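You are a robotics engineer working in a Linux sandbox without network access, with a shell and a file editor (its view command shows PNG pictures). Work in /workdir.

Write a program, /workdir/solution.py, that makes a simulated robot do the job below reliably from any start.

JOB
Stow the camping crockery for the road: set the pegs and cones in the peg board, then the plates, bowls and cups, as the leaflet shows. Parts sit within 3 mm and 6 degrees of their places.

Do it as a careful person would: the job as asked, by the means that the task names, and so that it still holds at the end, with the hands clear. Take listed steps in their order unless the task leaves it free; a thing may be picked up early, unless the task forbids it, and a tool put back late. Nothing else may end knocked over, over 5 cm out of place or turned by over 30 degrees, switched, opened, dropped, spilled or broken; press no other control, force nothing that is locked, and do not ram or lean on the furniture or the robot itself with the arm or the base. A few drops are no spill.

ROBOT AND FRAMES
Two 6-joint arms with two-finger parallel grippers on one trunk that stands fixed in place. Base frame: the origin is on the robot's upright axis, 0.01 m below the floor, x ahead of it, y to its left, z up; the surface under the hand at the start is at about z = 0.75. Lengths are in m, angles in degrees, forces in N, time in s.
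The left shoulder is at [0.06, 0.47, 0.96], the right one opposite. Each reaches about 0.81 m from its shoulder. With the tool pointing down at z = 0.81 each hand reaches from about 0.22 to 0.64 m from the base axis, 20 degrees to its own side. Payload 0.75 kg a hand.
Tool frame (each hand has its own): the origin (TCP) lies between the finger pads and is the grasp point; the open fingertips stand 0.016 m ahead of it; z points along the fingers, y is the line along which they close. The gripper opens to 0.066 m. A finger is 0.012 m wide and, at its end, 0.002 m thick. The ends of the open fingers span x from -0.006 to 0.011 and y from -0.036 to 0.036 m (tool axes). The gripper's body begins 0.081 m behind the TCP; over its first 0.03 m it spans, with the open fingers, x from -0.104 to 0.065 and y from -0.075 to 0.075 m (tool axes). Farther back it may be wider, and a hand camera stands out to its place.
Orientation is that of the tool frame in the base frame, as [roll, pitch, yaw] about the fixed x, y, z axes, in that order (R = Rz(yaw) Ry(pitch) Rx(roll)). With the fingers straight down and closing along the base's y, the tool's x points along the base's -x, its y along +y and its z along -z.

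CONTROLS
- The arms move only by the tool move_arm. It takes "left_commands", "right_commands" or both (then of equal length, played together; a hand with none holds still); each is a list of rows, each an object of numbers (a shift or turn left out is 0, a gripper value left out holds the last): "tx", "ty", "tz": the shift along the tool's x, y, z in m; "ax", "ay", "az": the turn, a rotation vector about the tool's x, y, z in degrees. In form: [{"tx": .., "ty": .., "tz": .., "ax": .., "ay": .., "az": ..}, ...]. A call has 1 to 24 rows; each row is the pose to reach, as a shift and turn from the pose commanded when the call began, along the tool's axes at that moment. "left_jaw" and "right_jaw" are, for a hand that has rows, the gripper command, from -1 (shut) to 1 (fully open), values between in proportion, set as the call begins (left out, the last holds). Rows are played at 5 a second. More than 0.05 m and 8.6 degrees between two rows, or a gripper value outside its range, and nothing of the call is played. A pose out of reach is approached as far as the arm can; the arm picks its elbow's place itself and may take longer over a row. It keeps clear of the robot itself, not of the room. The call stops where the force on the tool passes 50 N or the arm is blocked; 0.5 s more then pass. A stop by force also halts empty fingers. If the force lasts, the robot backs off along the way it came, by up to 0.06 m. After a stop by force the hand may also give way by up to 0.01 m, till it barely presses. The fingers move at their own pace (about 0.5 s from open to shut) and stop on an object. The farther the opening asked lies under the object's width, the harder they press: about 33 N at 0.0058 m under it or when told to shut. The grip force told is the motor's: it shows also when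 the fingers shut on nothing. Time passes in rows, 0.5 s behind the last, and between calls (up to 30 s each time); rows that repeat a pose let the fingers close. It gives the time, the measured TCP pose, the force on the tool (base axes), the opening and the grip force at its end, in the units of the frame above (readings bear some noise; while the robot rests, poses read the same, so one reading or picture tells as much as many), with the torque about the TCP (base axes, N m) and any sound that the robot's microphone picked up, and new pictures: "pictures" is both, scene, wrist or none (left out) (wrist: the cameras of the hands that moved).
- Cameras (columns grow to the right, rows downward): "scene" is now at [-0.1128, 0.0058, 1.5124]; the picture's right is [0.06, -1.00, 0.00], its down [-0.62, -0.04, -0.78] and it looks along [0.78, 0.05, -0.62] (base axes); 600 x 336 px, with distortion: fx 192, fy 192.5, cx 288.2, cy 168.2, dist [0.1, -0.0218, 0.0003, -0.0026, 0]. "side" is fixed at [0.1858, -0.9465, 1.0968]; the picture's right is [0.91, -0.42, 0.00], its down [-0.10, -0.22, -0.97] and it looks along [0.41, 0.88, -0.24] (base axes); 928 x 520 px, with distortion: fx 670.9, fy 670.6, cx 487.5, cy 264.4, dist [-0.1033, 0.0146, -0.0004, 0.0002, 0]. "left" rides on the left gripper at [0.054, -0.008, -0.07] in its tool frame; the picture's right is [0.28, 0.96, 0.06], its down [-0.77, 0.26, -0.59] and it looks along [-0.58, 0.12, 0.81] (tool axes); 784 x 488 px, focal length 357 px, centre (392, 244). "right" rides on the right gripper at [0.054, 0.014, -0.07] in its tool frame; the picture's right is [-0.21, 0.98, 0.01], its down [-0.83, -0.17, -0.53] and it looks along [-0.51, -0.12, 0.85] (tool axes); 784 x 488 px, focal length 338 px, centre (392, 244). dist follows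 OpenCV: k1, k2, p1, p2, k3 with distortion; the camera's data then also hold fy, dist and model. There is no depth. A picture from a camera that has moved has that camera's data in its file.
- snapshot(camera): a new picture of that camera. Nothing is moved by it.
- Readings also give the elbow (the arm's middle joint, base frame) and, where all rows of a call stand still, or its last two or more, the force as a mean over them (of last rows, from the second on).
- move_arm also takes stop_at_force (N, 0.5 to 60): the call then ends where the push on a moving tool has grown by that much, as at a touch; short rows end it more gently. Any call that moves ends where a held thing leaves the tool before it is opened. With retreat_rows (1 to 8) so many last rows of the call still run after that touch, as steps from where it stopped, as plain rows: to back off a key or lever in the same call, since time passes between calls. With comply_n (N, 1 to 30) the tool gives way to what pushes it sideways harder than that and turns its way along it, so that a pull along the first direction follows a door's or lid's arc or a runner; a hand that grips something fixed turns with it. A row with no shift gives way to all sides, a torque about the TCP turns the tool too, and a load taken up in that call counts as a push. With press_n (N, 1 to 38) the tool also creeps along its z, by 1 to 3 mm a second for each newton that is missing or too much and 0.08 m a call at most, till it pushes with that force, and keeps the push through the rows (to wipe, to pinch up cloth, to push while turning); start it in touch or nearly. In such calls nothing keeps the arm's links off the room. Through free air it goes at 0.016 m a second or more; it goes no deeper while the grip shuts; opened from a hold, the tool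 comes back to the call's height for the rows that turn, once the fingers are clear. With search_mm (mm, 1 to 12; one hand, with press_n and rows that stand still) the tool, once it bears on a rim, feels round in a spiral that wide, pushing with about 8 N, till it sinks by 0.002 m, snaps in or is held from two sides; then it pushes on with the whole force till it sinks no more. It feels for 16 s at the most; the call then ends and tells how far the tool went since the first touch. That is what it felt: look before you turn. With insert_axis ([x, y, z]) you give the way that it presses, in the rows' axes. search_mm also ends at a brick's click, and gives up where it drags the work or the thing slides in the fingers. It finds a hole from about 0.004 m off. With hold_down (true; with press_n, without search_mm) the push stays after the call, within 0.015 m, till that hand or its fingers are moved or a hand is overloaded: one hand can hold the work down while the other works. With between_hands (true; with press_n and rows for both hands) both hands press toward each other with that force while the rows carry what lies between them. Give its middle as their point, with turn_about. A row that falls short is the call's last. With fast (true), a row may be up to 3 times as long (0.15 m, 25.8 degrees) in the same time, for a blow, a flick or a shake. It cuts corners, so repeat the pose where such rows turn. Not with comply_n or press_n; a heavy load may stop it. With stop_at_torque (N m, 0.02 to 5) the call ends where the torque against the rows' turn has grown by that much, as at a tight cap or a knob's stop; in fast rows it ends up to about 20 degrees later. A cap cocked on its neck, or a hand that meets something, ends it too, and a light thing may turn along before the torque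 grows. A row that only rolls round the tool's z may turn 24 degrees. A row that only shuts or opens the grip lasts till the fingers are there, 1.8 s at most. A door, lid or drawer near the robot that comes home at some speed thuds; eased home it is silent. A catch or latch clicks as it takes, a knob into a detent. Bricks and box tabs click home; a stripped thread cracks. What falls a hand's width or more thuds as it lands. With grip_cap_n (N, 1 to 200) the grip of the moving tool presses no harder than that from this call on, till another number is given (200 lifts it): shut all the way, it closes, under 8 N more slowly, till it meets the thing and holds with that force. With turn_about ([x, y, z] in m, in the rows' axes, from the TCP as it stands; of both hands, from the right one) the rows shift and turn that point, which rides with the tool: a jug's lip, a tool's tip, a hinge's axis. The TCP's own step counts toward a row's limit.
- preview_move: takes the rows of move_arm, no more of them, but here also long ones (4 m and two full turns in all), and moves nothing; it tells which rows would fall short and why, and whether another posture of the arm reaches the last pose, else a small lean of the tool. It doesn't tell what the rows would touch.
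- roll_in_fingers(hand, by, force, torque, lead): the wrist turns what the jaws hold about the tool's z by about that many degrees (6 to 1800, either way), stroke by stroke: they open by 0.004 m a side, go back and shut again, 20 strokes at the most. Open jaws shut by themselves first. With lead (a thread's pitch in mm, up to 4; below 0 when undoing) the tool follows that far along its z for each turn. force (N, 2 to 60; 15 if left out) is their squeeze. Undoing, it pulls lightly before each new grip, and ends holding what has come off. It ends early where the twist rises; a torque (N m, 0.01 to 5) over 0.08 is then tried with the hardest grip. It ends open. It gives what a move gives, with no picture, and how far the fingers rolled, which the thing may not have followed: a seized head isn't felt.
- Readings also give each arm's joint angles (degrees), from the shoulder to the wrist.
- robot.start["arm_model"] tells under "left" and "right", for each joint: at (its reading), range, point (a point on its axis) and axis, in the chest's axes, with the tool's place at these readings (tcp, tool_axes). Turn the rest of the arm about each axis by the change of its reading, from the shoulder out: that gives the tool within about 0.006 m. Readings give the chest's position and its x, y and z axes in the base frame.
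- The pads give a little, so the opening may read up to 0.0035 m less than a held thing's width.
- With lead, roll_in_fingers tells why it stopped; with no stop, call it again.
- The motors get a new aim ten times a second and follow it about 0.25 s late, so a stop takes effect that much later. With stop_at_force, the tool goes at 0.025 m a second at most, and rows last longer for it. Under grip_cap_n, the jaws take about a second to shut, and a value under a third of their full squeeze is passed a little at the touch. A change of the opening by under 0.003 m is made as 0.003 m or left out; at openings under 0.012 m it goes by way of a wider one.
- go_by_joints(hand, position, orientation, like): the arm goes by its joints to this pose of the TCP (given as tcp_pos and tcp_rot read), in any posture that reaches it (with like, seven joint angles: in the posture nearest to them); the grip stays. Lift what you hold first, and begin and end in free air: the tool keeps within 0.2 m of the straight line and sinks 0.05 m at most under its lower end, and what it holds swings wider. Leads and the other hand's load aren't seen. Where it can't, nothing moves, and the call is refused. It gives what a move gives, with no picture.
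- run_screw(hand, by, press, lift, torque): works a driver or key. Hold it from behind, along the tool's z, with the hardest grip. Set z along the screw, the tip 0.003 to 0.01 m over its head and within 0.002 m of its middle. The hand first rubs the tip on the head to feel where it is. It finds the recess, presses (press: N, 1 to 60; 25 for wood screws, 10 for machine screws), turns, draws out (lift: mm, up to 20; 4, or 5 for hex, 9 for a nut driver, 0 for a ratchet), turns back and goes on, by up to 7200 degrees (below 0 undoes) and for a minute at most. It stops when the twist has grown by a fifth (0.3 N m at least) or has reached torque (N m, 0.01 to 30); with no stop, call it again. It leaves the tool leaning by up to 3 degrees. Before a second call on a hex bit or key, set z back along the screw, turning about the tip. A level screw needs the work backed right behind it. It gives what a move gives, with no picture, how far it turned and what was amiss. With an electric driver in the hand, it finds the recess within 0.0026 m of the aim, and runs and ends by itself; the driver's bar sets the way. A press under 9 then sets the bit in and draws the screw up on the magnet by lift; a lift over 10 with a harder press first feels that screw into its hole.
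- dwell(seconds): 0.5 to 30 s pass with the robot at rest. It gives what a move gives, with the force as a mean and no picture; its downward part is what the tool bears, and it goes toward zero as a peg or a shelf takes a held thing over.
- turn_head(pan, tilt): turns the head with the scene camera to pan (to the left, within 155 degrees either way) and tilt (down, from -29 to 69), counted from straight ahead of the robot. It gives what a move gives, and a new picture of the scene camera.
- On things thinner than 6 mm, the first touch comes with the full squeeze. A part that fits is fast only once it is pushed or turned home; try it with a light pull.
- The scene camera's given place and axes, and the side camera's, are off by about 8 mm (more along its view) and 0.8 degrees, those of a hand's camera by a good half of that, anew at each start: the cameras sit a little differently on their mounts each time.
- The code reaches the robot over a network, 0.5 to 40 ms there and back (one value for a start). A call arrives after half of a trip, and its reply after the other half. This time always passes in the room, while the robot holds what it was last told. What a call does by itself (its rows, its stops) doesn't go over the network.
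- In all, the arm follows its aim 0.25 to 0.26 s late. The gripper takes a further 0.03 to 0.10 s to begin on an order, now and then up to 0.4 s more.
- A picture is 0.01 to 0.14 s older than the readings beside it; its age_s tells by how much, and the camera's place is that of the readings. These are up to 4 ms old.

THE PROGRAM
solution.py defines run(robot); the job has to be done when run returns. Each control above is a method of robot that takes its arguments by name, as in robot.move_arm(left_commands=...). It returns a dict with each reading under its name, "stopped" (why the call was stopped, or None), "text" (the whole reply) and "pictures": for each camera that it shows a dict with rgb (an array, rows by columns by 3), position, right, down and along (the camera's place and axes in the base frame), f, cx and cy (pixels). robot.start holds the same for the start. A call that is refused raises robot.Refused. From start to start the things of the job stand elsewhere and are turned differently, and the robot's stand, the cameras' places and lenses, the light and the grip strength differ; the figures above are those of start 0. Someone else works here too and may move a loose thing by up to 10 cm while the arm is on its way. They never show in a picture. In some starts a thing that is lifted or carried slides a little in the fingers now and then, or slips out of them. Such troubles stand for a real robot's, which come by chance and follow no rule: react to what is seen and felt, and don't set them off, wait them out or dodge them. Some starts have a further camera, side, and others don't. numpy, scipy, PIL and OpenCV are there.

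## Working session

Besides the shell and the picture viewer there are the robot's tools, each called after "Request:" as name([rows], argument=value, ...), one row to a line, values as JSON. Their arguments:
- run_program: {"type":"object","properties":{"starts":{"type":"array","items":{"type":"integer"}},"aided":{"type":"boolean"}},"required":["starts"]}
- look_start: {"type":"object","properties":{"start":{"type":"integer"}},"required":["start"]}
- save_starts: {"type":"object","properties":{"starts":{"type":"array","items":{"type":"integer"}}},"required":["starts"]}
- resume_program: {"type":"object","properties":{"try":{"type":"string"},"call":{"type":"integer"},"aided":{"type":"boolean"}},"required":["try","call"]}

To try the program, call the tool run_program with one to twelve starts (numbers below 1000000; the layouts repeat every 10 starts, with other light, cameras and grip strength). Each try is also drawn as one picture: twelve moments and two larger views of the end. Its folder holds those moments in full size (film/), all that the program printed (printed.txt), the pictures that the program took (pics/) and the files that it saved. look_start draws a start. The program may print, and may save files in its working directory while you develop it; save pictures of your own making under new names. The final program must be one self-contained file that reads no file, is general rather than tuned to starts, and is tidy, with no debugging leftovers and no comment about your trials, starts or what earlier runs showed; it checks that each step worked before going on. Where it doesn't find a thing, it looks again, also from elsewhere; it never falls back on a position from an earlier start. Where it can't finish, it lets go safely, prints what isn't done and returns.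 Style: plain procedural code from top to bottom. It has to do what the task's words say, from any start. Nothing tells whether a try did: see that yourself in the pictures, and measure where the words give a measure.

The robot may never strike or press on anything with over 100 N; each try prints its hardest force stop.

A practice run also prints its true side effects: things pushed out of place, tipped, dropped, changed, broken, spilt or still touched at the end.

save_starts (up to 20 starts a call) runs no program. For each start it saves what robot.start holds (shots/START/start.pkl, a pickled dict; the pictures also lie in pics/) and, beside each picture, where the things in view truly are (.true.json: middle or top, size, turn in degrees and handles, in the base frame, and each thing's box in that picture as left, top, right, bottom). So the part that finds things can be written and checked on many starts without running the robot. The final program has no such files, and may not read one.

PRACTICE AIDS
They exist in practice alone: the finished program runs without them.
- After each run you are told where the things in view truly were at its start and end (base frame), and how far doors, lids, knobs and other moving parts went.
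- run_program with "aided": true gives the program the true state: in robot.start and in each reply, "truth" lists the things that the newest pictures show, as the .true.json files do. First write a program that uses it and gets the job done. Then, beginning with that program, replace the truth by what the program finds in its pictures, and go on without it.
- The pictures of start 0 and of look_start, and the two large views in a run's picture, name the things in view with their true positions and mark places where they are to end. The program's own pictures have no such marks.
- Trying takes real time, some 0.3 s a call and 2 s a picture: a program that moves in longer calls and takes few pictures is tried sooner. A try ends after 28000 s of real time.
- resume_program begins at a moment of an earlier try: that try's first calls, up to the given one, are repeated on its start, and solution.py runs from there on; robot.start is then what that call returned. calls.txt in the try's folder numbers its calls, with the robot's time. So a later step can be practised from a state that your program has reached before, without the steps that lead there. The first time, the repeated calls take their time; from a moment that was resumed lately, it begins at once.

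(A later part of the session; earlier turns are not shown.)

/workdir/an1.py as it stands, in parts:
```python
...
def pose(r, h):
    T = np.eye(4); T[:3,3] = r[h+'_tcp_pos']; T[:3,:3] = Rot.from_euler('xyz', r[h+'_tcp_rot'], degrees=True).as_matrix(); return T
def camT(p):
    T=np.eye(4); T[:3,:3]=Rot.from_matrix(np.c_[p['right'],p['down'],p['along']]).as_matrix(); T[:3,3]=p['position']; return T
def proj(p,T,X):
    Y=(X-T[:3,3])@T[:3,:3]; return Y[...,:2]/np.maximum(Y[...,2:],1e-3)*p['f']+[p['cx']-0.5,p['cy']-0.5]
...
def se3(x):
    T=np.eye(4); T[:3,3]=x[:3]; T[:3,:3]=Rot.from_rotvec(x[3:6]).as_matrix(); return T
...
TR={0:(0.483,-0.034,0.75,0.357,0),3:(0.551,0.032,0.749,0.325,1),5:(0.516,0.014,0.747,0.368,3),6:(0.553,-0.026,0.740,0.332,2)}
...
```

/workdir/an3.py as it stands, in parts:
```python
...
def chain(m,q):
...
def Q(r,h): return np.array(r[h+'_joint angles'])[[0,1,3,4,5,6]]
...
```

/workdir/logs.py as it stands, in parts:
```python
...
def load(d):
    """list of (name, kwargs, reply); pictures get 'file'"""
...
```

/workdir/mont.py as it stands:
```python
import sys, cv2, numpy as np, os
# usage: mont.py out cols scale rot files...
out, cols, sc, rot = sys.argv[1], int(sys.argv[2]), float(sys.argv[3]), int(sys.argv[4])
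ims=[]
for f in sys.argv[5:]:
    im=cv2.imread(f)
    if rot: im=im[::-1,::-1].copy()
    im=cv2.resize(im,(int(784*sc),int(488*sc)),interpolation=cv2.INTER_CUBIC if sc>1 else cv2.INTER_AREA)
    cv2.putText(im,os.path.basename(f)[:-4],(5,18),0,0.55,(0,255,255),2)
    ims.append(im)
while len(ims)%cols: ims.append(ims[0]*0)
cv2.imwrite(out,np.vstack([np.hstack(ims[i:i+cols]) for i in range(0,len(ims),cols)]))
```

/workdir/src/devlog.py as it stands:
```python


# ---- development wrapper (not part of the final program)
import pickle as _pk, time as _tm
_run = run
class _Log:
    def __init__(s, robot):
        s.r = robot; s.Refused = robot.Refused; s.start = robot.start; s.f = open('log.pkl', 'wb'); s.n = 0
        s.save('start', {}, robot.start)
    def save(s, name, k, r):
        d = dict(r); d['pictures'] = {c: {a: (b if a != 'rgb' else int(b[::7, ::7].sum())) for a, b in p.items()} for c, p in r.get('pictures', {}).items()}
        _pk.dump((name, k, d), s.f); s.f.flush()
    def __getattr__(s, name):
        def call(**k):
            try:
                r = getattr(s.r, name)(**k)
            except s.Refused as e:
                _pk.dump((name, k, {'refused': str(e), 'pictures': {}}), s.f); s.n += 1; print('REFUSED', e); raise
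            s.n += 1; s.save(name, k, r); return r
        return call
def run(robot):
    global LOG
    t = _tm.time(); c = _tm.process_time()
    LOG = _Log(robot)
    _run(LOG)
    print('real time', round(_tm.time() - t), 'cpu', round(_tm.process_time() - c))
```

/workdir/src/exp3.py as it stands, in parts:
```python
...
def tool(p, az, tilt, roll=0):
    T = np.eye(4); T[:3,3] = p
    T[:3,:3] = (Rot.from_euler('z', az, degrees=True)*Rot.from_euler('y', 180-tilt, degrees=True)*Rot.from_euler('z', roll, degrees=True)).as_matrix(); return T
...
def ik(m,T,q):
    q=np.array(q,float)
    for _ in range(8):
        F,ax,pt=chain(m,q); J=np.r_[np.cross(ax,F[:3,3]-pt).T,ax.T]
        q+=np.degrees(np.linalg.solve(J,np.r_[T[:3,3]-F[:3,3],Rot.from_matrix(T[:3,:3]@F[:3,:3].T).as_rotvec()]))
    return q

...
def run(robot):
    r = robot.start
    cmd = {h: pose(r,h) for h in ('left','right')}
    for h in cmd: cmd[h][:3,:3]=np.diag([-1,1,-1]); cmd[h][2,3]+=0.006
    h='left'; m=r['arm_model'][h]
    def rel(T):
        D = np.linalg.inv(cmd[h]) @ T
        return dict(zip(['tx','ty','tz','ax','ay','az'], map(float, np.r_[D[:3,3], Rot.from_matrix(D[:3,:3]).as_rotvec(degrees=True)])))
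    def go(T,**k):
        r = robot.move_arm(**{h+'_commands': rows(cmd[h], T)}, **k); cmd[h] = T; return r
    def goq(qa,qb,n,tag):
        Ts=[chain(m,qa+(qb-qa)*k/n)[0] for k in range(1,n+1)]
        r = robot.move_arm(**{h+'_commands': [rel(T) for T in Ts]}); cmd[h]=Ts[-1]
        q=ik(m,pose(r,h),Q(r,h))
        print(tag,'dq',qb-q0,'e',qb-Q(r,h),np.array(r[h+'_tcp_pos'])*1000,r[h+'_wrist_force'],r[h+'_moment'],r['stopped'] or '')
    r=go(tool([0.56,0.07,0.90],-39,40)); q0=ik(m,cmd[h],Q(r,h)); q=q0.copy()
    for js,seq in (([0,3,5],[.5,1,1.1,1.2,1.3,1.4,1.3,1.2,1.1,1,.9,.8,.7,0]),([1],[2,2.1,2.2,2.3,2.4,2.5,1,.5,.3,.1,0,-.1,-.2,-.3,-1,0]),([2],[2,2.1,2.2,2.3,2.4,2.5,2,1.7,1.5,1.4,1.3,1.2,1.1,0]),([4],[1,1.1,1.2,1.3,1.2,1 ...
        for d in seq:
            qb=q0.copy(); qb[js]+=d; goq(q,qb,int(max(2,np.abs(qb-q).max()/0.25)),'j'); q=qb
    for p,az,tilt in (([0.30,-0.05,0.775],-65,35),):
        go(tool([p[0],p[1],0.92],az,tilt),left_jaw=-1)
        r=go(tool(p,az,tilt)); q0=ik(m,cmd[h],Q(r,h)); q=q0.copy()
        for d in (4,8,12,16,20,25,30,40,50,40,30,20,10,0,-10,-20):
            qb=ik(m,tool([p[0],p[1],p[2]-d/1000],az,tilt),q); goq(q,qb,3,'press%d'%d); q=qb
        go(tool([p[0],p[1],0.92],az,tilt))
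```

```bash
cd /workdir; head -56 runs/006_start1/printed.txt
```

```text
j dq [0.5 0.  0.  0.5 0.  0.5] e [ 0.48 -0.8   0.02 -0.85 -0.77  0.86] [556.   70.  889.7] [-6.2, 5.6, 2.2] [0.0, 0.07, 0.0] 
j dq [1. 0. 0. 1. 0. 1.] e [ 0.38 -0.8   0.02 -0.65 -0.77  0.66] [551.8  64.4 889.8] [-6.9, 5.5, 0.3] [0.0, -0.1, -0.05] 
j dq [1.1 0.  0.  1.1 0.  1.1] e [ 0.48 -0.8   0.02 -1.05 -0.77  0.76] [551.1  63.7 889.8] [-5.9, 5.4, 0.6] [-0.04, -0.15, 0.02] 
j dq [1.2 0.  0.  1.2 0.  1.2] e [ 0.48 -0.8   0.12 -0.95 -0.77  0.76] [550.1  62.  890.1] [-9.4, 6.7, 0.7] [-0.21, -0.14, 0.03] 
j dq [1.3 0.  0.  1.3 0.  1.3] e [ 0.58 -0.8   0.12 -1.25 -0.77  0.86] [549.6  61.5 890.1] [-6.1, 4.9, 1.4] [0.08, 0.01, 0.0] 
j dq [1.4 0.  0.  1.4 0.  1.4] e [ 0.58 -0.8   0.12 -1.15 -0.77  0.96] [549.4  61.2 890.4] [-6.0, 6.4, 1.6] [0.03, 0.06, -0.04] 
j dq [1.3 0.  0.  1.3 0.  1.3] e [ 0.48 -0.8   0.12 -1.25 -0.77  0.86] [549.1  60.9 890.4] [-2.7, 2.4, 1.8] [0.1, 0.11, 0.0] 
j dq [1.2 0.  0.  1.2 0.  1.2] e [ 0.38 -0.8   0.12 -1.55 -0.87  0.96] [548.9  60.7 890.4] [-2.7, 3.4, 1.7] [0.13, 0.06, -0.01] 
j dq [1.1 0.  0.  1.1 0.  1.1] e [ 0.38 -0.8   0.12 -1.85 -0.77  1.16] [549.3  61.2 890.4] [-7.3, 4.8, 1.3] [0.09, -0.01, 0.0] 
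j dq [1. 0. 0. 1. 0. 1.] e [ 0.28 -0.8   0.12 -1.05 -0.77  0.76] [550.3  62.2 890.4] [-6.9, 4.5, 0.5] [0.04, 0.0, 0.03] 
j dq [0.9 0.  0.  0.9 0.  0.9] e [ 0.18 -0.8   0.12 -1.15 -0.77  0.66] [550.6  62.5 890.3] [-6.8, 4.7, 1.0] [0.04, 0.01, -0.02] 
j dq [0.8 0.  0.  0.8 0.  0.8] e [ 0.28 -0.8   0.12 -1.55 -0.77  0.96] [552.   64.2 890.2] [-4.4, 2.8, 2.3] [0.11, 0.02, -0.01] 
j dq [0.7 0.  0.  0.7 0.  0.7] e [ 0.38 -0.8   0.12 -1.75 -0.77  1.16] [552.9  65.4 890.3] [-4.0, 2.6, 1.4] [0.13, 0.03, -0.02] 
j dq [0. 0. 0. 0. 0. 0.] e [ 0.38 -0.8   0.22 -1.75 -1.07  0.86] [558.5  72.3 890.4] [-10.3, 8.3, 0.8] [-0.21, -0.16, 0.08] 
j dq [0. 2. 0. 0. 0. 0.] e [ 0.38 -0.6   0.22 -1.95 -0.67  1.66] [557.6  73.7 871.4] [-1.0, 0.2, 3.4] [0.22, 0.18, -0.03] 
j dq [0.  2.1 0.  0.  0.  0. ] e [ 0.38 -0.8   0.22 -0.95 -0.97  0.56] [557.7  75.7 867.4] [-7.6, 5.9, 1.8] [-0.15, -0.11, 0.02] 
j dq [0.  2.2 0.  0.  0.  0. ] e [ 0.38 -0.7   0.22 -0.85 -0.97  0.46] [557.7  75.8 867.3] [-5.6, 4.8, 2.5] [-0.07, 0.03, 0.02] 
j dq [0.  2.3 0.  0.  0.  0. ] e [ 0.38 -0.7   0.22 -0.95 -0.97  0.46] [557.4  76.1 866.5] [-3.5, 2.8, 2.5] [0.03, 0.17, 0.02] 
j dq [0.  2.4 0.  0.  0.  0. ] e [ 0.38 -0.6   0.22 -0.95 -0.77  0.46] [557.8  75.8 866.3] [0.0, 1.4, 3.3] [0.19, 0.17, 0.0] 
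j dq [0.  2.5 0.  0.  0.  0. ] e [ 0.38 -0.5   0.12 -0.95 -0.57  0.46] [558.3  75.4 866.1] [0.9, -0.6, 3.0] [0.16, 0.22, 0.02] 
j dq [0. 1. 0. 0. 0. 0.] e [ 0.38 -2.    0.22 -0.95 -0.97  0.66] [557.2  75.8 865.6] [4.2, -3.7, -2.7] [0.12, 0.27, 0.02] 
j dq [0.  0.5 0.  0.  0.  0. ] e [ 0.48 -2.5   0.22 -1.25 -1.07  0.66] [557.   75.7 865.6] [2.4, -2.8, -5.5] [-0.08, -0.16, -0.01] 
j dq [0.  0.3 0.  0.  0.  0. ] e [ 0.48 -2.6   0.32 -1.35 -1.07  0.86] [557.5  75.  868. ] [8.3, -7.3, -4.7] [0.19, 0.19, -0.02] 
j dq [0.  0.1 0.  0.  0.  0. ] e [ 0.48 -2.5   0.32 -1.35 -0.97  0.86] [557.9  74.8 871.3] [7.4, -5.7, -5.4] [-0.17, -0.11, 0.05] 
j dq [0. 0. 0. 0. 0. 0.] e [ 0.48 -2.5   0.32 -1.35 -1.07  0.86] [557.6  74.9 871.7] [5.7, -4.8, -6.0] [-0.18, -0.16, 0.01] 
j dq [ 0.  -0.1  0.   0.   0.   0. ] e [ 0.48 -2.6   0.32 -1.35 -1.27  0.86] [557.5  75.2 872.3] [7.5, -7.1, -4.9] [0.11, 0.16, -0.02] 
j dq [ 0.  -0.2  0.   0.   0.   0. ] e [ 0.48 -2.5   0.32 -1.35 -0.97  0.86] [558.3  74.4 874.7] [7.3, -6.0, -4.2] [0.04, 0.06, 0.02] 
j dq [ 0.  -0.3  0.   0.   0.   0. ] e [ 0.48 -2.5   0.32 -1.35 -1.07  0.86] [558.2  74.5 874.9] [5.3, -3.9, -6.3] [-0.17, -0.19, 0.02] 
j dq [ 0. -1.  0.  0.  0.  0.] e [ 0.48 -2.5   0.32 -1.35 -1.27  0.86] [558.6  74.2 882.9] [8.9, -6.4, -4.0] [0.15, 0.14, 0.01] 
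j dq [0. 0. 0. 0. 0. 0.] e [ 0.48 -1.5   0.32 -1.45 -0.77  0.86] [559.6  73.1 883.9] [5.8, -3.9, 1.0] [0.15, 0.12, 0.0] 
j dq [0. 0. 2. 0. 0. 0.] e [ 0.48 -1.5   0.32 -1.15 -0.67  0.86] [552.6  79.4 870. ] [6.5, -4.4, 0.0] [0.16, 0.24, 0.02] 
j dq [0.  0.  2.1 0.  0.  0. ] e [ 0.48 -1.5   0.32 -1.15 -0.57  0.86] [552.4  79.5 869.7] [6.7, -5.5, -0.6] [0.1, 0.21, 0.02] 
j dq [0.  0.  2.2 0.  0.  0. ] e [ 0.48 -1.5   0.42 -1.15 -1.27  0.86] [550.8  80.7 868.5] [-5.4, 3.4, -1.7] [-0.21, -0.2, 0.06] 
j dq [0.  0.  2.3 0.  0.  0. ] e [ 0.48 -1.5   0.52 -1.05 -1.27  0.86] [550.9  80.8 868.5] [0.3, -0.7, -1.4] [-0.02, 0.08, 0.05] 
j dq [0.  0.  2.4 0.  0.  0. ] e [ 0.38 -1.5   0.62 -1.05 -1.17  0.76] [551.1  80.7 868.6] [7.5, -4.4, -0.3] [0.12, 0.27, 0.02] 
j dq [0.  0.  2.5 0.  0.  0. ] e [ 0.38 -1.5   0.62 -1.05 -0.97  0.76] [551.1  80.7 868.2] [6.3, -5.0, 1.1] [0.14, 0.19, -0.01] 
j dq [0. 0. 2. 0. 0. 0.] e [ 0.48 -1.5   0.12 -1.05 -0.87  0.76] [551.5  80.5 868.6] [3.1, -2.3, -1.3] [0.14, 0.23, 0.0] 
j dq [0.  0.  1.7 0.  0.  0. ] e [ 0.48 -1.5   0.22 -1.05 -1.07  0.76] [552.6  79.5 870.8] [-4.9, 5.0, -1.6] [-0.22, -0.18, 0.0] 
j dq [0.  0.  1.5 0.  0.  0. ] e [ 0.48 -1.5   0.02 -0.95 -1.07  0.76] [552.7  79.6 870.9] [0.4, 0.2, -0.4] [0.07, 0.17, 0.01] 
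j dq [0.  0.  1.4 0.  0.  0. ] e [ 0.48 -1.5   0.12 -0.95 -1.07  0.76] [553.2  79.  871.9] [-3.5, 3.1, -1.7] [-0.01, -0.07, 0.01] 
j dq [0.  0.  1.3 0.  0.  0. ] e [ 0.48 -1.5   0.02 -0.95 -1.07  0.76] [553.3  79.  872.1] [-4.5, 3.8, -2.2] [-0.19, -0.17, 0.03] 
j dq [0.  0.  1.2 0.  0.  0. ] e [ 0.48 -1.5   0.32 -0.95 -1.17  0.76] [554.6  78.4 874.2] [-5.5, 3.5, -2.3] [-0.21, -0.16, 0.01] 
j dq [0.  0.  1.1 0.  0.  0. ] e [ 0.48 -1.5   0.22 -0.95 -1.07  0.76] [554.9  78.2 874.5] [1.5, -1.2, -0.9] [0.17, 0.24, 0.01] 
j dq [0. 0. 0. 0. 0. 0.] e [ 0.48 -1.5   0.02 -1.25 -1.17  0.96] [557.9  75.1 881. ] [-3.5, 2.0, -2.1] [-0.04, -0.01, 0.03] 
j dq [0. 0. 0. 0. 1. 0.] e [ 0.48 -1.5   0.12 -0.95 -0.57  0.86] [557.7  75.8 880.8] [0.6, -0.9, -2.6] [-0.18, -0.13, 0.02] 
j dq [0.  0.  0.  0.  1.1 0. ] e [ 0.48 -1.5   0.12 -0.95 -0.47  0.76] [557.7  75.8 880.7] [3.4, -1.1, -1.4] [-0.16, -0.05, 0.02] 
j dq [0.  0.  0.  0.  1.2 0. ] e [ 0.48 -1.5   0.12 -1.55 -0.87  1.06] [555.7  75.7 880. ] [-3.2, 1.9, -1.7] [-0.13, -0.22, -0.01] 
j dq [0.  0.  0.  0.  1.3 0. ] e [ 0.48 -1.5   0.12 -1.65 -0.77  1.06] [555.5  75.8 879.9] [-1.9, 1.6, -2.1] [-0.11, -0.25, -0.02] 
j dq [0.  0.  0.  0.  1.2 0. ] e [ 0.48 -1.5   0.12 -1.65 -0.87  1.06] [555.5  75.8 879.9] [-3.0, 1.8, -1.2] [-0.12, -0.23, -0.02] 
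j dq [0.  0.  0.  0.  1.1 0. ] e [ 0.48 -1.5   0.12 -1.65 -1.07  1.06] [555.3  76.  879.8] [-4.6, 3.8, -2.9] [-0.14, -0.26, 0.0] 
j dq [0. 0. 0. 0. 1. 0.] e [ 0.48 -1.5   0.12 -1.65 -1.17  1.16] [555.4  75.8 879.9] [-2.7, 0.9, -0.5] [0.22, 0.15, 0.03] 
j dq [0.  0.  0.  0.  0.9 0. ] e [ 0.48 -1.5   0.12 -1.65 -1.27  1.16] [555.4  75.8 879.9] [-2.4, 0.1, -1.2] [0.21, 0.16, 0.01] 
j dq [0.  0.  0.  0.  0.8 0. ] e [ 0.48 -1.5   0.22 -1.65 -1.37  1.16] [555.6  75.6 880.4] [-5.3, 3.4, -0.5] [0.08, 0.08, 0.0] 
j dq [0.  0.  0.  0.  0.7 0. ] e [ 0.48 -1.5   0.22 -1.65 -1.47  1.16] [555.6  75.6 880.4] [-4.9, 2.7, -2.3] [0.08, 0.0, -0.03] 
j dq [0. 0. 0. 0. 0. 0.] e [ 0.48 -1.5   0.22 -1.25 -1.07  1.16] [558.9  74.2 882.6] [2.4, -2.1, -0.7] [0.11, 0.26, 0.0] 
press4 dq [ 0.    0.53 -0.06 -0.04 -0.47  0.04] e [ 0.29  0.16 -0.27 -3.11 -0.74  2.98] [299.4 -46.7 770.2] [-1.9, 1.8, 3.8] [0.25, 0.09, -0.07] 
```

```bash
cd /workdir; P=runs/005_start0/pics; L=($(ls $P/*_left.png)); R=($(ls $P/*_right.png)); python3 mont.py v/a.png 3 0.8 0 ${L[1]} ${L[3]} ${L[4]} ${R[1]} ${R[2]} ${R[4]}
```

```text
(no output)
```

View /workdir/v/a.png

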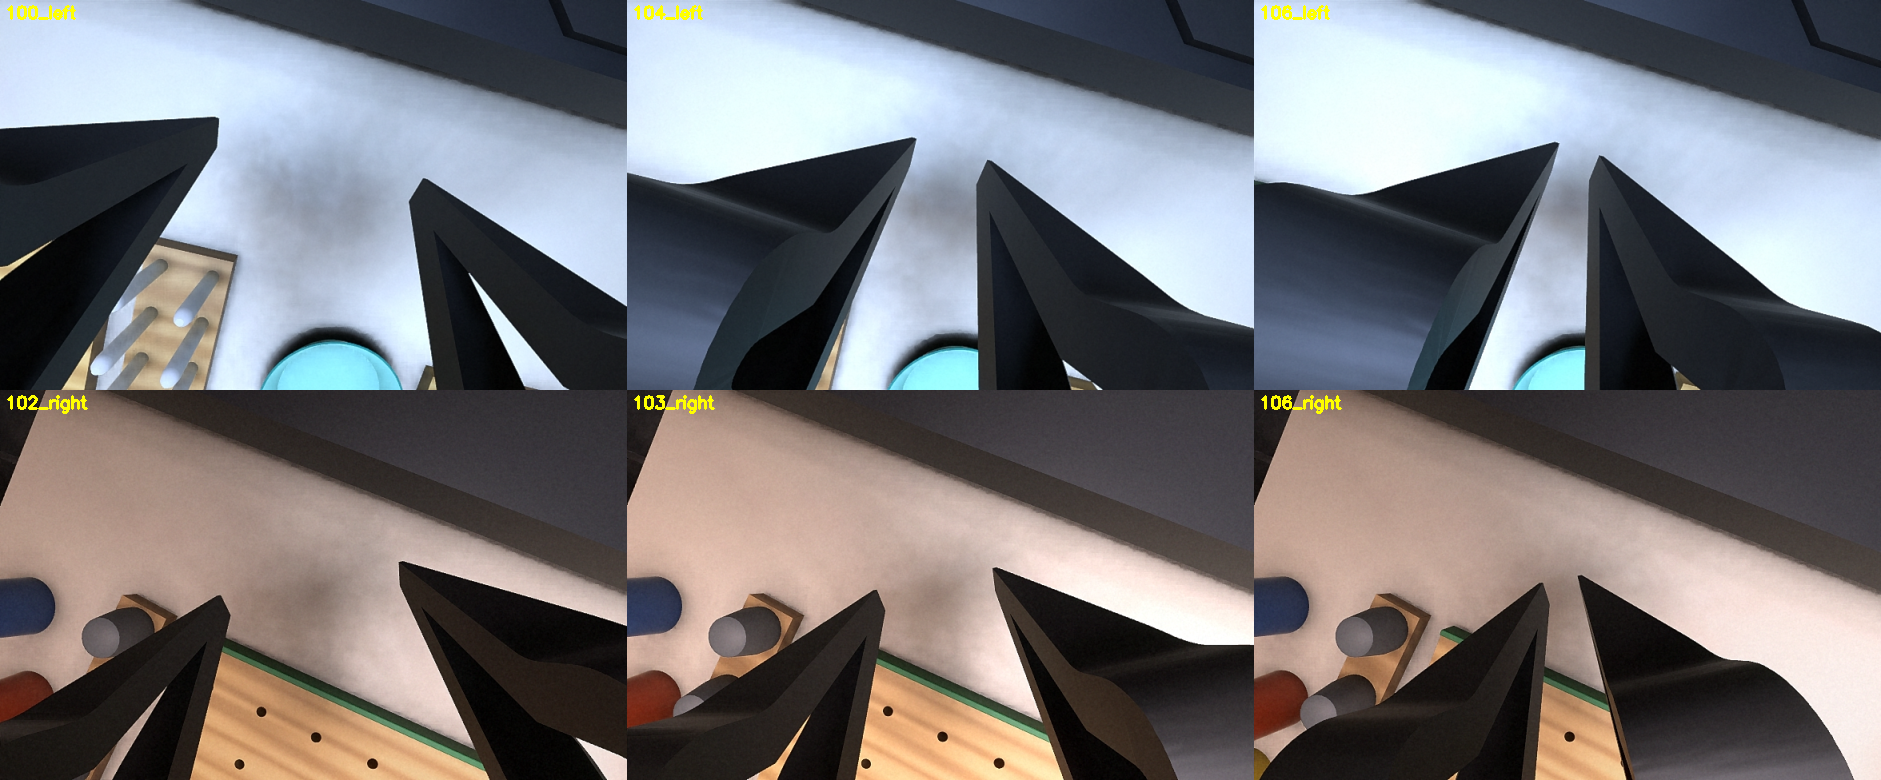

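```bash
cd /workdir; cat > an5.py <<'EOF'
from an1 import *
from an3 import chain, Q
data=pickle.load(open('cal.pkl','rb'))
def grav(ax,pt,tcp):
    ms=[(1,(pt[1]+pt[2])/2,0.79),(2,pt[2]*0.6+pt[4]*0.4,0.32),(3,pt[3]*.5+pt[4]*.5,0.41),(4,pt[4]*0.8+tcp*0.2,0.115),(5,pt[4]*0.45+tcp*0.55,0.6)]
    t=np.zeros(6)
    for j,c,m in ms:
        for i in range(j+1): t[i]+=ax[i]@np.cross(c-pt[i],[0,0,-9.81*m])
    return t
out={}
for s,(bx,by,tz,L,yaw) in TR.items():
    am=logs.load(f'runs/004_start{s}')[0][2]['arm_model']
    obs=[]; Ms=[]
    for hi,h in enumerate(('left','right')):
        M=np.mean([d['M'] for d in data[s,h]],0); M[:3,:3]=Rot.from_matrix(M[:3,:3]).as_matrix(); Ms.append(M)
        for d in data[s,h]:
            if np.linalg.norm(d['T'][:3,3]-d['p']['position'])>0.03: continue
            F,ax,pt=chain(am[h],Q(d['r'],h)); P=pose(d['r'],h)
            d.update(hi=hi,ax=ax,pt=pt,tau=grav(ax,pt,P[:3,3]),C={'cam':camT(d['p']),'tcp':P@M,'fk':F@M}); obs.append(d)
    sc=L/0.35
    def grid(b): return np.array([[(r-1.5)*b[4],(2.5-c)*b[4],0] for r in range(4) for c in range(6)])@Rot.from_euler('z',b[3]).as_matrix().T+b[:3]
    def cam(d,x):
        dq=x[:6]+x[12:18]*d['tau']; T=np.eye(4)
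        for a,o,t in zip(d['ax'],d['pt'],dq):
            R=cv2.Rodrigues(a*t)[0]; S=np.eye(4); S[:3,:3]=R; S[:3,3]=o-R@o; T=T@S
        return T@d['C'][src]@se3(x[6:12])
    for src,c in (('tcp',1e-6),('fk',1e-6),('cam',0.01),('cam',1e-6)):
        sig=np.r_[[0.01,0.01,0.01,0.04,0.04,0.04],[0.004]*3,[0.01]*3,[1e-6,c,c,c,c,1e-6]]
        def res(x):
            G=grid(x[:5]); X=x[5:].reshape(2,-1)
            return np.concatenate([(proj(d['p'],cam(d,X[d['hi']]),G[d['idx']])-d['uv'][:,:2]).ravel() for d in obs]+[(X/sig).ravel()])
        f=least_squares(res,np.r_[bx,by,tz+0.02*sc,np.radians(yaw),0.055*sc,np.zeros(36)],x_scale='jac',loss='soft_l1')
        X=f.x[5:].reshape(2,-1)
        print(s,src,c,'rms %.3f'%np.sqrt(np.mean(f.fun**2)),'board',(f.x[:3]-[bx,by,tz])*1000,'%.2f %.2f'%(np.degrees(f.x[3]),f.x[4]/sc*1000))
    for hi,x in enumerate(X):
        print('  off',np.degrees(x[:6]),'cam',x[6:9]*1000,np.degrees(x[9:12])); out[s,('left','right')[hi]]=(Ms[hi]@se3(x[6:12]),x[:6])
pickle.dump(out,open('mounts.pkl','wb'))
EOF
python3 an5.py
cat > an6.py <<'EOF'
from an1 import *
import glob
mo=pickle.load(open('mounts.pkl','rb')); ims=[]
for (s,h),(M,off) in mo.items():
    L=logs.load(f'runs/004_start{s}'); ps=[r['pictures'][h] for n,k,r in L if h in r['pictures']]
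    im=np.max([cv2.imread(p['file']) for p in ps],0)
    for sg in (-1,1):
        P=np.array([[0.006,0.033*sg,0.016],[-0.006,0.033*sg,0.016],[0.006,0.035*sg,0.016]]); uv=proj(ps[0],M,P)
        c=uv[:2].mean(0).astype(int); sub=cv2.resize(im[c[1]-30:c[1]+30,c[0]-30:c[0]+30],None,fx=4,fy=4,interpolation=cv2.INTER_CUBIC)
        for u in uv: cv2.circle(sub,tuple(((u-c+30.5)*4).astype(int)),2,(0,0,255),-1)
        ims.append(sub)
cv2.imwrite('v/a.png',np.vstack([np.hstack(ims[i:i+4]) for i in range(0,16,4)]))
EOF
python3 an6.py
```

```text
0 tcp 1e-06 rms 0.340 board [ 5.59 -5.27 18.91] -0.80 54.93
0 fk 1e-06 rms 0.492 board [ 6.36 -5.   18.12] -0.74 54.92
0 cam 0.01 rms 0.287 board [ 5.7  -4.9  19.46] -0.73 54.92
0 cam 1e-06 rms 0.294 board [ 5.98 -5.16 19.14] -0.74 54.94
  off [ 0.51 -0.05 -0.24  0.39 -1.77 -1.76] cam [-2.13  1.28  7.94] [ 0.5  -0.35 -0.05]
  off [-1.05 -0.17  0.46  0.82  0.06 -3.55] cam [-1.13 -3.38 -0.11] [-0.63  0.08 -0.13]
3 tcp 1e-06 rms 0.262 board [ 3.99  3.97 16.43] 1.13 54.94
3 fk 1e-06 rms 0.555 board [ 4.65  2.96 17.54] 1.08 55.22
3 cam 0.01 rms 0.242 board [ 4.29  3.6  16.1 ] 1.14 55.10
3 cam 1e-06 rms 0.254 board [ 4.4   3.77 16.23] 1.16 55.04
  off [-0.56  0.09  0.17  0.39  0.06  0.42] cam [ 1.35 -0.91 -0.33] [-0.09 -0.08  0.02]
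  off [ 0.61  0.08 -0.05 -0.63 -1.28  1.  ] cam [ 0.17 -1.89  5.8 ] [0.16 0.21 0.18]
5 tcp 1e-06 rms 0.415 board [10.17 -6.32 19.34] 2.24 54.81
5 fk 1e-06 rms 0.641 board [10.37 -6.75 20.  ] 2.28 54.94
5 cam 0.01 rms 0.344 board [ 8.58 -5.92 21.54] 2.33 54.94
5 cam 1e-06 rms 0.381 board [10.11 -6.3  19.75] 2.29 54.85
  off [-1.97 -0.23 -0.21  6.85 -1.88 -1.51] cam [-1.7  -0.84  3.89] [ 0.25 -0.05  0.16]
  off [-1.58  0.    0.09  1.77  0.31 -0.18] cam [-1.46  1.64 -1.44] [-0.01 -0.19 -0.11]
6 tcp 1e-06 rms 0.268 board [ 1.71 -1.11 17.31] 1.47 54.83
6 fk 1e-06 rms 0.462 board [ 2.75 -1.27 17.36] 1.52 55.00
6 cam 0.01 rms 0.230 board [ 2.1  -0.11 17.51] 1.52 54.92
6 cam 1e-06 rms 0.240 board [ 2.4  -1.04 16.81] 1.49 54.89
  off [-0.56  0.08  0.01  1.76 -0.24  2.66] cam [-0.56  1.19  6.35] [-0.28  0.1  -0.1 ]
  off [-0.81 -0.04  0.13  1.77  0.37  0.14] cam [ 2.91 -3.79  2.15] [0.22 0.12 0.1 ]
```

View /workdir/v/a.png

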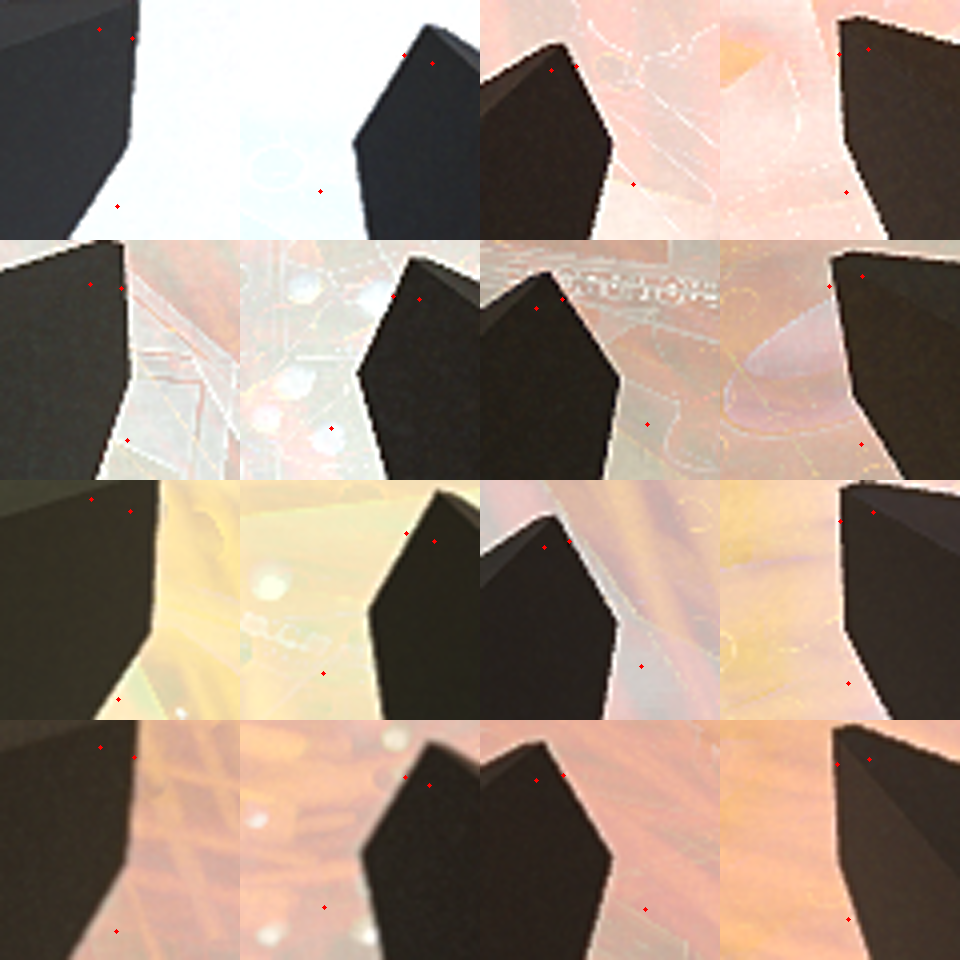

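```bash
cd /workdir; cat > an7.py <<'EOF'
from an1 import *
mo=pickle.load(open('mounts.pkl','rb')); obs=[]
for i,((s,h),(M,off)) in enumerate(mo.items()):
    L=logs.load(f'runs/004_start{s}'); ps=[r['pictures'][h] for n,k,r in L if h in r['pictures']]
    im=np.percentile([cv2.imread(p['file']) for p in ps],85,axis=0)
    obs.append((i,M,ps[0],im,0.066))
    if s==0:
        for n,k,r in logs.load('runs/005_start0')[1:]:
            if h in r['pictures'] and r[h+'_finger_gap']>0.005: obs.append((i,M,r['pictures'][h],cv2.imread(r['pictures'][h]['file']).astype(float),r[h+'_finger_gap']))
def verts(v,gap,sg):
    x1,x0,zt,t,xa,xb,xa2,yo,y0,y1=v/1000
    P=np.array([[x1,y0,zt],[x0,y0,zt],[x1,t,zt],[x0,t,zt],[xa,y1,-.02],[xb,y1,-.02],[xa2,yo,-.02],[xb,yo,-.02]]); P[:,1]=(P[:,1]+gap/2)*sg; return P
v0=np.array([9,-1,16,1.5,19,-11,19,15,0,0.]); pts=[]
for i,M,p,im,gap in obs:
    g=cv2.resize(im.mean(2).astype(np.float32),None,fx=3,fy=3,interpolation=cv2.INTER_LINEAR)
    hi=cv2.dilate(cv2.GaussianBlur(g,(0,0),4),np.ones((31,31))); m=((g<(hi+30)/2)|(g<55)).astype(np.uint8)
    c=np.concatenate([c[:,0] for c in cv2.findContours(m,cv2.RETR_EXTERNAL,cv2.CHAIN_APPROX_NONE)[0]]); c=(c+0.5)/3-0.5
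    for sg in (-1,1):
        uv=proj(p,M,verts(v0,gap,sg)); H=cv2.convexHull(uv.astype(np.float32))
        k=c[np.linalg.norm(c-uv[:2].mean(0),axis=1)<70][::6]
        k=k[np.abs([cv2.pointPolygonTest(H,tuple(map(float,a)),True) for a in k])<12]
        pts.append((i,M,p,gap,sg,k))
def res(x):
    o=[]
    for i,M,p,gap,sg,k in pts:
        uv=proj(p,M@se3(x[10+6*i:16+6*i]),verts(x[:10],gap,sg)); H=uv[cv2.convexHull(uv.astype(np.float32),returnPoints=False)[:,0]]
        d=np.roll(H,-1,0)-H; n=np.c_[d[:,1],-d[:,0]]/np.linalg.norm(d,axis=1)[:,None]
        o.append(((k[:,None]-H)*n).sum(2).max(1))
    return np.concatenate(o+[x[10:]/np.tile([.0003]*3+[.001]*3,8)])
f=least_squares(res,np.r_[v0,np.zeros(48)],loss='cauchy',x_scale='jac')
print(f.x[:10],np.median(np.abs(f.fun))); print(f.x[10:].reshape(-1,6)*[1000,1000,1000,57,57,57])
ims=[]
for i,M,p,im,gap in [obs[j] for j in (0,1,3,4,5,7,9,10,11)]:
    im=np.clip(im*1.3,0,255).astype(np.uint8).copy()
    for sg in (-1,1):
        T=M@se3(f.x[10+6*i:16+6*i]); V=verts(f.x[:10],gap,sg)
        cv2.polylines(im,[cv2.convexHull(proj(p,T,V).astype(np.int32))],True,(0,0,255))
        B=np.array([[.019,0,-.015],[.019,.013,-.015],[.027,0,-.035],[.027,.024,-.035],[.036,0,-.062],[.036,.028,-.062],[-.026,0,-.07],[-.026,.028,-.07],[-.011,0,-.02]]); B[:,1]=(B[:,1]+gap/2)*sg
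        cv2.polylines(im,[cv2.convexHull(proj(p,T,B).astype(np.int32))],True,(0,255,0))
    ims.append(cv2.resize(im,None,fx=0.65,fy=0.65,interpolation=cv2.INTER_AREA))
cv2.imwrite('v/a.png',np.vstack([np.hstack(ims[i:i+3]) for i in range(0,9,3)]))
EOF
python3 an7.py
```

```text
[  8.44  -1.53  16.26   1.52 -13.85  -7.89  15.69  17.61   0.05   3.33] 0.13765674884323076
[[-0.19 -0.06 -0.09  0.   -0.03  0.02]
 [ 0.02 -0.07  0.14  0.02 -0.01  0.33]
 [-0.28  0.52  0.09 -0.01 -0.01 -0.01]
 [-0.3  -0.35 -0.07  0.   -0.01 -0.46]
 [-1.19  0.44 -1.   -0.01 -0.    0.46]
 [-0.06 -0.24 -0.16  0.01  0.   -0.05]
 [-0.34  0.18  0.53 -0.01 -0.01  0.16]
 [ 0.27 -0.07 -0.02 -0.    0.02 -0.18]]
```

View /workdir/v/a.png

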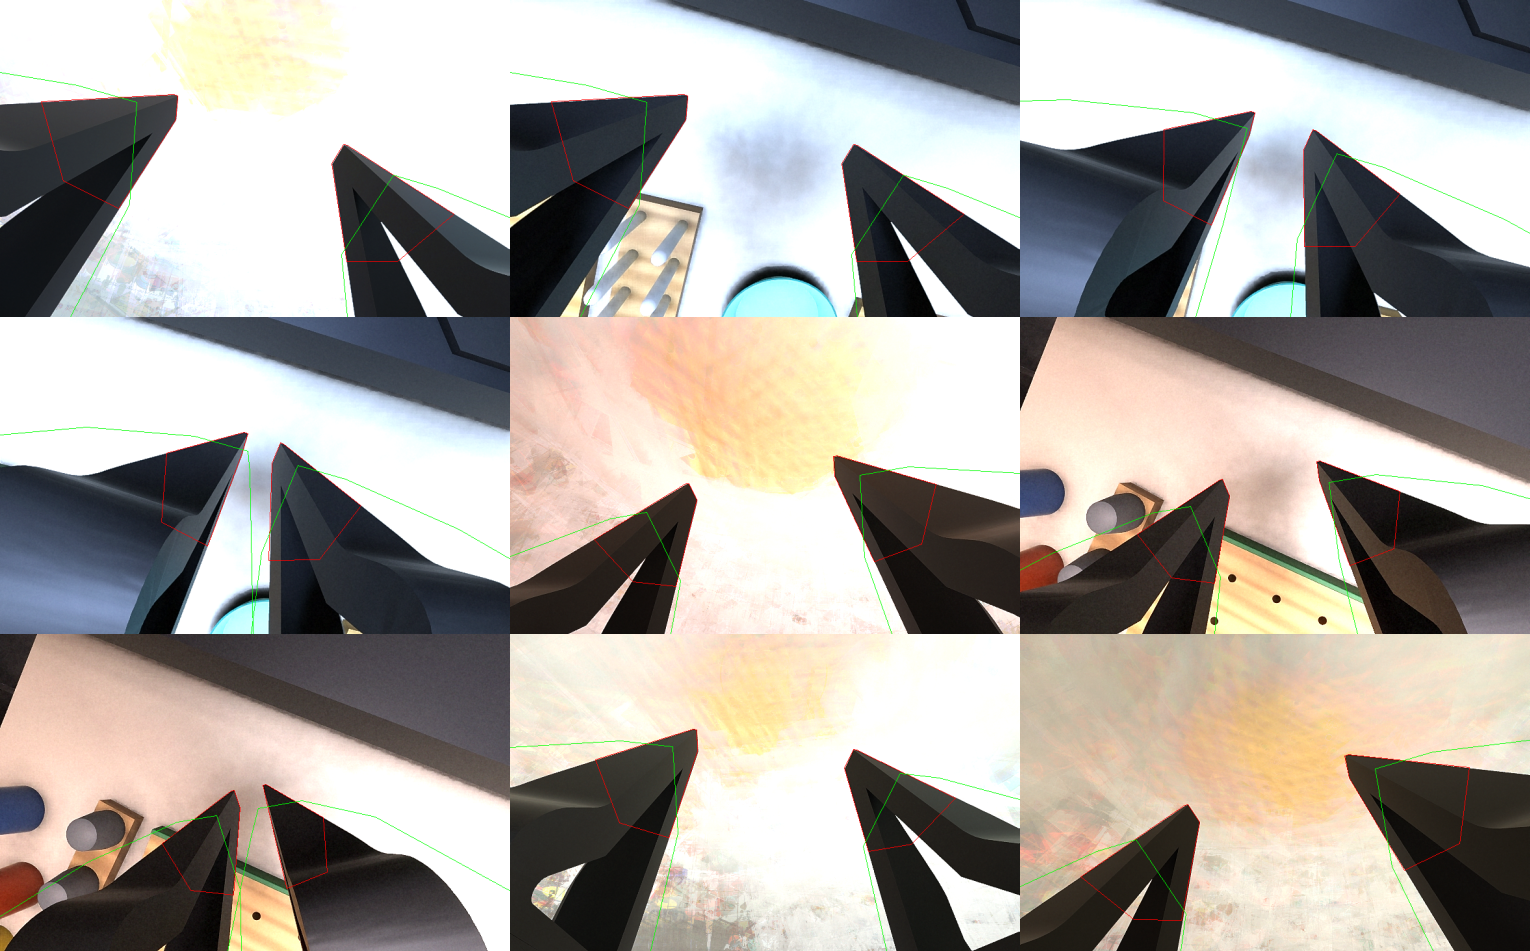

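```bash
cd /workdir; python3 - <<'EOF'
s=open('src/exp3.py').read()
s=s[:s.index("    r=go(tool([0.56")]+'''
    for far in (1,0):
        h='right'; go(tool([0.3,-0.6,1.05],0,0) if far else tool([0.45,-0.2,0.95],35,15)); h='left'
        r=go(tool([0.56,0.07,0.95],-39,40)); r=go(tool([0.56,0.07,0.90],-39,40)); q0=ik(m,cmd[h],Q(r,h)); q=q0.copy(); print(q0)
        for js,seq in (([0,3,5],[0,0,.5,1,1.1,1.2,1.3,1.4,1.3,1.2,1.1,1,.9,.8,.7,0]),):
            for d in seq:
                qb=q0.copy(); qb[js]+=d; goq(q,qb,int(max(2,np.abs(qb-q).max()/0.25)),'j'); q=qb
'''
s=s.replace("print(tag,'dq',qb-q0,'e',qb-Q(r,h),np.array(r[h+'_tcp_pos'])*1000,r[h+'_wrist_force'],r[h+'_moment'],r['stopped'] or '')","print('%.1f'%(qb-q0)[0],'e',qb-Q(r,h),(np.array(r[h+'_tcp_pos'])-cmd[h][:3,3])*1000,r['stopped'] or '')")
open('src/exp4.py','w').write(s)
EOF
cat src/exp4.py src/devlog.py > solution.py
```

```text
(no output)
```

Request:
run_program(starts=[1,2])

```text
start 1: the program ran to its end; ended at 44 s after 38 calls; force stops 0; side effects: none; picture: runs/007_start1/film.png
truly, at the start (base frame, m): 
truly, at the end (base frame, m): 
[38.58 38.   72.82  0.55 29.23 -0.84]
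0.0 e [ 0.38 -0.4   0.22 -1.35 -0.87  0.86] [-0.2  2.6 -5. ] 
0.0 e [ 0.38 -0.4   0.22 -1.35 -0.87  0.86] [-0.2  2.6 -5. ] 
0.5 e [ 0.48 -0.6   0.12 -1.15 -0.77  1.06] [ 0.54  4.21 -7.71] 
1.0 e [ 0.58 -0.6   0.12 -1.35 -0.87  1.26] [ 0.63  4.58 -7.73] 
1.1 e [ 0.58 -0.7   0.12 -1.25 -0.87  1.06] [ 0.66  4.47 -8.23] 
1.2 e [ 0.48 -0.7   0.12 -1.05 -0.87  0.96] [ 0.58  4.56 -8.54] 
1.3 e [ 0.58 -0.7   0.12 -1.25 -0.67  0.96] [ 1.51  4.35 -8.44] 
1.4 e [ 0.58 -0.7   0.12 -1.15 -0.67  1.06] [ 1.24  4.23 -8.45] 
1.3 e [ 0.48 -0.7   0.12 -1.25 -0.67  0.96] [ 0.41  3.25 -8.44] 
1.2 e [ 0.38 -0.7   0.12 -1.45 -0.67  0.96] [-0.52  2.06 -8.44] 
1.1 e [ 0.28 -0.8   0.12 -1.05 -0.77  0.76] [-1.14  2.17 -9.53] 
1.0 e [ 0.18 -0.8   0.22 -1.15 -0.97  0.66] [-1.77  1.48 -9.33] 
0.9 e [ 0.28 -0.8   0.22 -1.45 -0.97  0.86] [-1.49  1.99 -9.72] 
0.8 e [ 0.38 -0.8   0.22 -1.75 -0.97  1.06] [-1.21  2.2  -9.52] 
0.7 e [ 0.28 -0.8   0.22 -1.05 -0.97  0.86] [-1.33  2.2  -9.82] 
0.0 e [ 0.48 -0.9   0.22 -1.85 -0.97  1.26] [-0.8  2.9 -9.7] 
[38.58 38.   72.82  0.55 29.23 -0.84]
0.0 e [ 0.48 -0.5   0.42 -1.85 -0.97  1.36] [ 0.3  2.2 -5.2] 
0.0 e [ 0.48 -0.5   0.42 -1.85 -0.97  1.36] [ 0.3  2.2 -5.2] 
0.5 e [ 0.38 -0.7   0.32 -1.05 -0.97  0.96] [ 0.34  3.31 -7.21] 
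1.0 e [ 0.58 -0.8   0.32 -1.25 -1.07  1.26] [ 0.83  3.98 -8.13] 
1.1 e [ 0.58 -0.8   0.32 -1.15 -1.07  1.26] [ 1.56  4.87 -8.13] 
1.2 e [ 0.48 -0.8   0.32 -0.95 -1.07  0.96] [ 0.98  4.26 -8.14] 
1.3 e [ 0.58 -0.8   0.32 -1.35 -0.67  1.06] [ 1.71  4.15 -7.74] 
1.4 e [ 0.58 -0.8   0.32 -1.15 -0.67  1.06] [ 1.24  3.73 -7.65] 
1.3 e [ 0.48 -0.8   0.32 -1.25 -0.67  0.96] [ 0.41  2.85 -7.74] 
1.2 e [ 0.38 -0.8   0.32 -1.55 -0.77  1.06] [-0.62  1.66 -7.74] 
1.1 e [ 0.28 -0.8   0.32 -1.25 -0.77  1.06] [-0.44  1.77 -8.03] 
1.0 e [ 0.28 -0.8   0.32 -1.35 -0.77  0.96] [-0.87  1.28 -8.13] 
0.9 e [ 0.28 -0.8   0.32 -1.55 -0.77  1.06] [-1.09  1.49 -8.02] 
0.8 e [ 0.38 -0.8   0.32 -1.85 -0.77  1.26] [-0.91  1.6  -8.12] 
0.7 e [ 0.28 -0.8   0.32 -1.55 -0.87  1.16] [-1.53  1.2  -8.12] 
0.0 e [ 0.38 -0.9   0.32 -1.75 -0.97  1.26] [-1.2  1.7 -9.7] 
real time 28 cpu 0

start 2: the program ran to its end; ended at 43 s after 38 calls; force stops 0; side effects: none; picture: runs/007_start2/film.png
truly, at the start (base frame, m): 
truly, at the end (base frame, m): 
[38.58 37.99 72.84  0.55 29.22 -0.85]
0.0 e [-0.12 -0.01  0.34 -0.25 -0.98  0.35] [-2.  -1.1  0.7] 
0.0 e [-0.12 -0.01  0.34 -0.25 -0.98  0.35] [-2.  -1.1  0.7] 
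0.5 e [ 0.18 -0.11  0.14 -0.25 -0.68  0.65] [-0.06  2.01 -1.41] 
1.0 e [ 0.08 -0.11 -0.06 -0.25 -0.58  0.75] [-0.77  1.68 -2.33] 
1.1 e [ 0.18 -0.31 -0.06 -0.15 -0.58  0.55] [-0.55  2.27 -5.13] 
1.2 e [ 0.08 -0.31 -0.06  0.05 -0.48  0.35] [-0.52  1.96 -5.14] 
1.3 e [ 0.18 -0.31 -0.06 -0.45 -0.58  0.55] [-0.79  1.95 -5.04] 
1.4 e [-0.02 -0.31 -0.06  0.15 -0.58  0.05] [-1.47  1.53 -5.05] 
1.3 e [-0.12 -0.31 -0.06  0.05 -0.58 -0.05] [-2.29  0.55 -5.04] 
1.2 e [-0.22 -0.31 -0.06 -0.15 -0.58  0.05] [-3.22 -0.44 -5.04] 
1.1 e [-0.12 -0.31 -0.06 -0.45 -0.58  0.35] [-3.15 -0.63 -4.93] 
1.0 e [-0.12 -0.31 -0.06 -0.35 -0.68  0.45] [-3.07  0.18 -5.23] 
0.9 e [-0.22 -0.31 -0.06 -0.45 -0.68  0.35] [-3.99 -0.81 -5.23] 
0.8 e [-0.02 -0.31 -0.06 -0.65 -0.78  0.65] [-2.81  0.5  -5.62] 
0.7 e [-0.12 -0.41 -0.06 -0.75 -0.38  0.65] [-2.83 -0.7  -5.12] 
0.0 e [-0.02 -0.41 -0.06 -0.65 -0.68  0.65] [-3.  -0.2 -5.6] 
[38.58 37.99 72.84  0.55 29.22 -0.85]
0.0 e [-0.02 -0.21  0.24 -0.55 -0.58  0.65] [-1.2 -0.8 -1.6] 
0.0 e [-0.02 -0.21  0.24 -0.55 -0.58  0.65] [-1.2 -0.8 -1.6] 
0.5 e [-0.02 -0.21  0.14 -0.15 -0.28  0.35] [-0.76  0.11 -2.71] 
1.0 e [ 0.08 -0.31 -0.06  0.05 -0.18  0.35] [-0.27  0.88 -3.53] 
1.1 e [ 0.08 -0.31 -0.06  0.15 -0.18  0.25] [-0.35  0.97 -3.43] 
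1.2 e [-0.02 -0.31 -0.06  0.25 -0.38  0.05] [-0.52  1.36 -3.94] 
1.3 e [ 0.08 -0.31 -0.06 -0.35 -0.38  0.45] [-0.69  1.55 -3.84] 
1.4 e [ 0.08 -0.31 -0.06 -0.25 -0.38  0.25] [-0.87  1.13 -3.75] 
1.3 e [-0.02 -0.31 -0.06 -0.35 -0.38  0.25] [-1.89 -0.05 -4.54] 
1.2 e [-0.02 -0.31 -0.06 -0.75 -0.48  0.65] [-2.32  0.16 -4.74] 
1.1 e [-0.12 -0.31 -0.06 -0.25 -0.68  0.35] [-2.85  0.37 -5.33] 
1.0 e [-0.22 -0.31 -0.06 -0.35 -0.68  0.35] [-3.67 -0.62 -5.33] 
0.9 e [-0.12 -0.31 -0.06 -0.55 -0.68  0.55] [-3.29 -0.51 -5.33] 
0.8 e [-0.12 -0.31 -0.06 -0.85 -0.68  0.65] [-3.41 -0.6  -5.22] 
0.7 e [-0.22 -0.31 -0.06 -0.25 -0.38  0.45] [-2.83 -1.1  -4.62] 
0.0 e [-0.12 -0.41 -0.06 -0.75 -0.88  0.75] [-4.   0.  -6.4] 
real time 27 cpu 0
```

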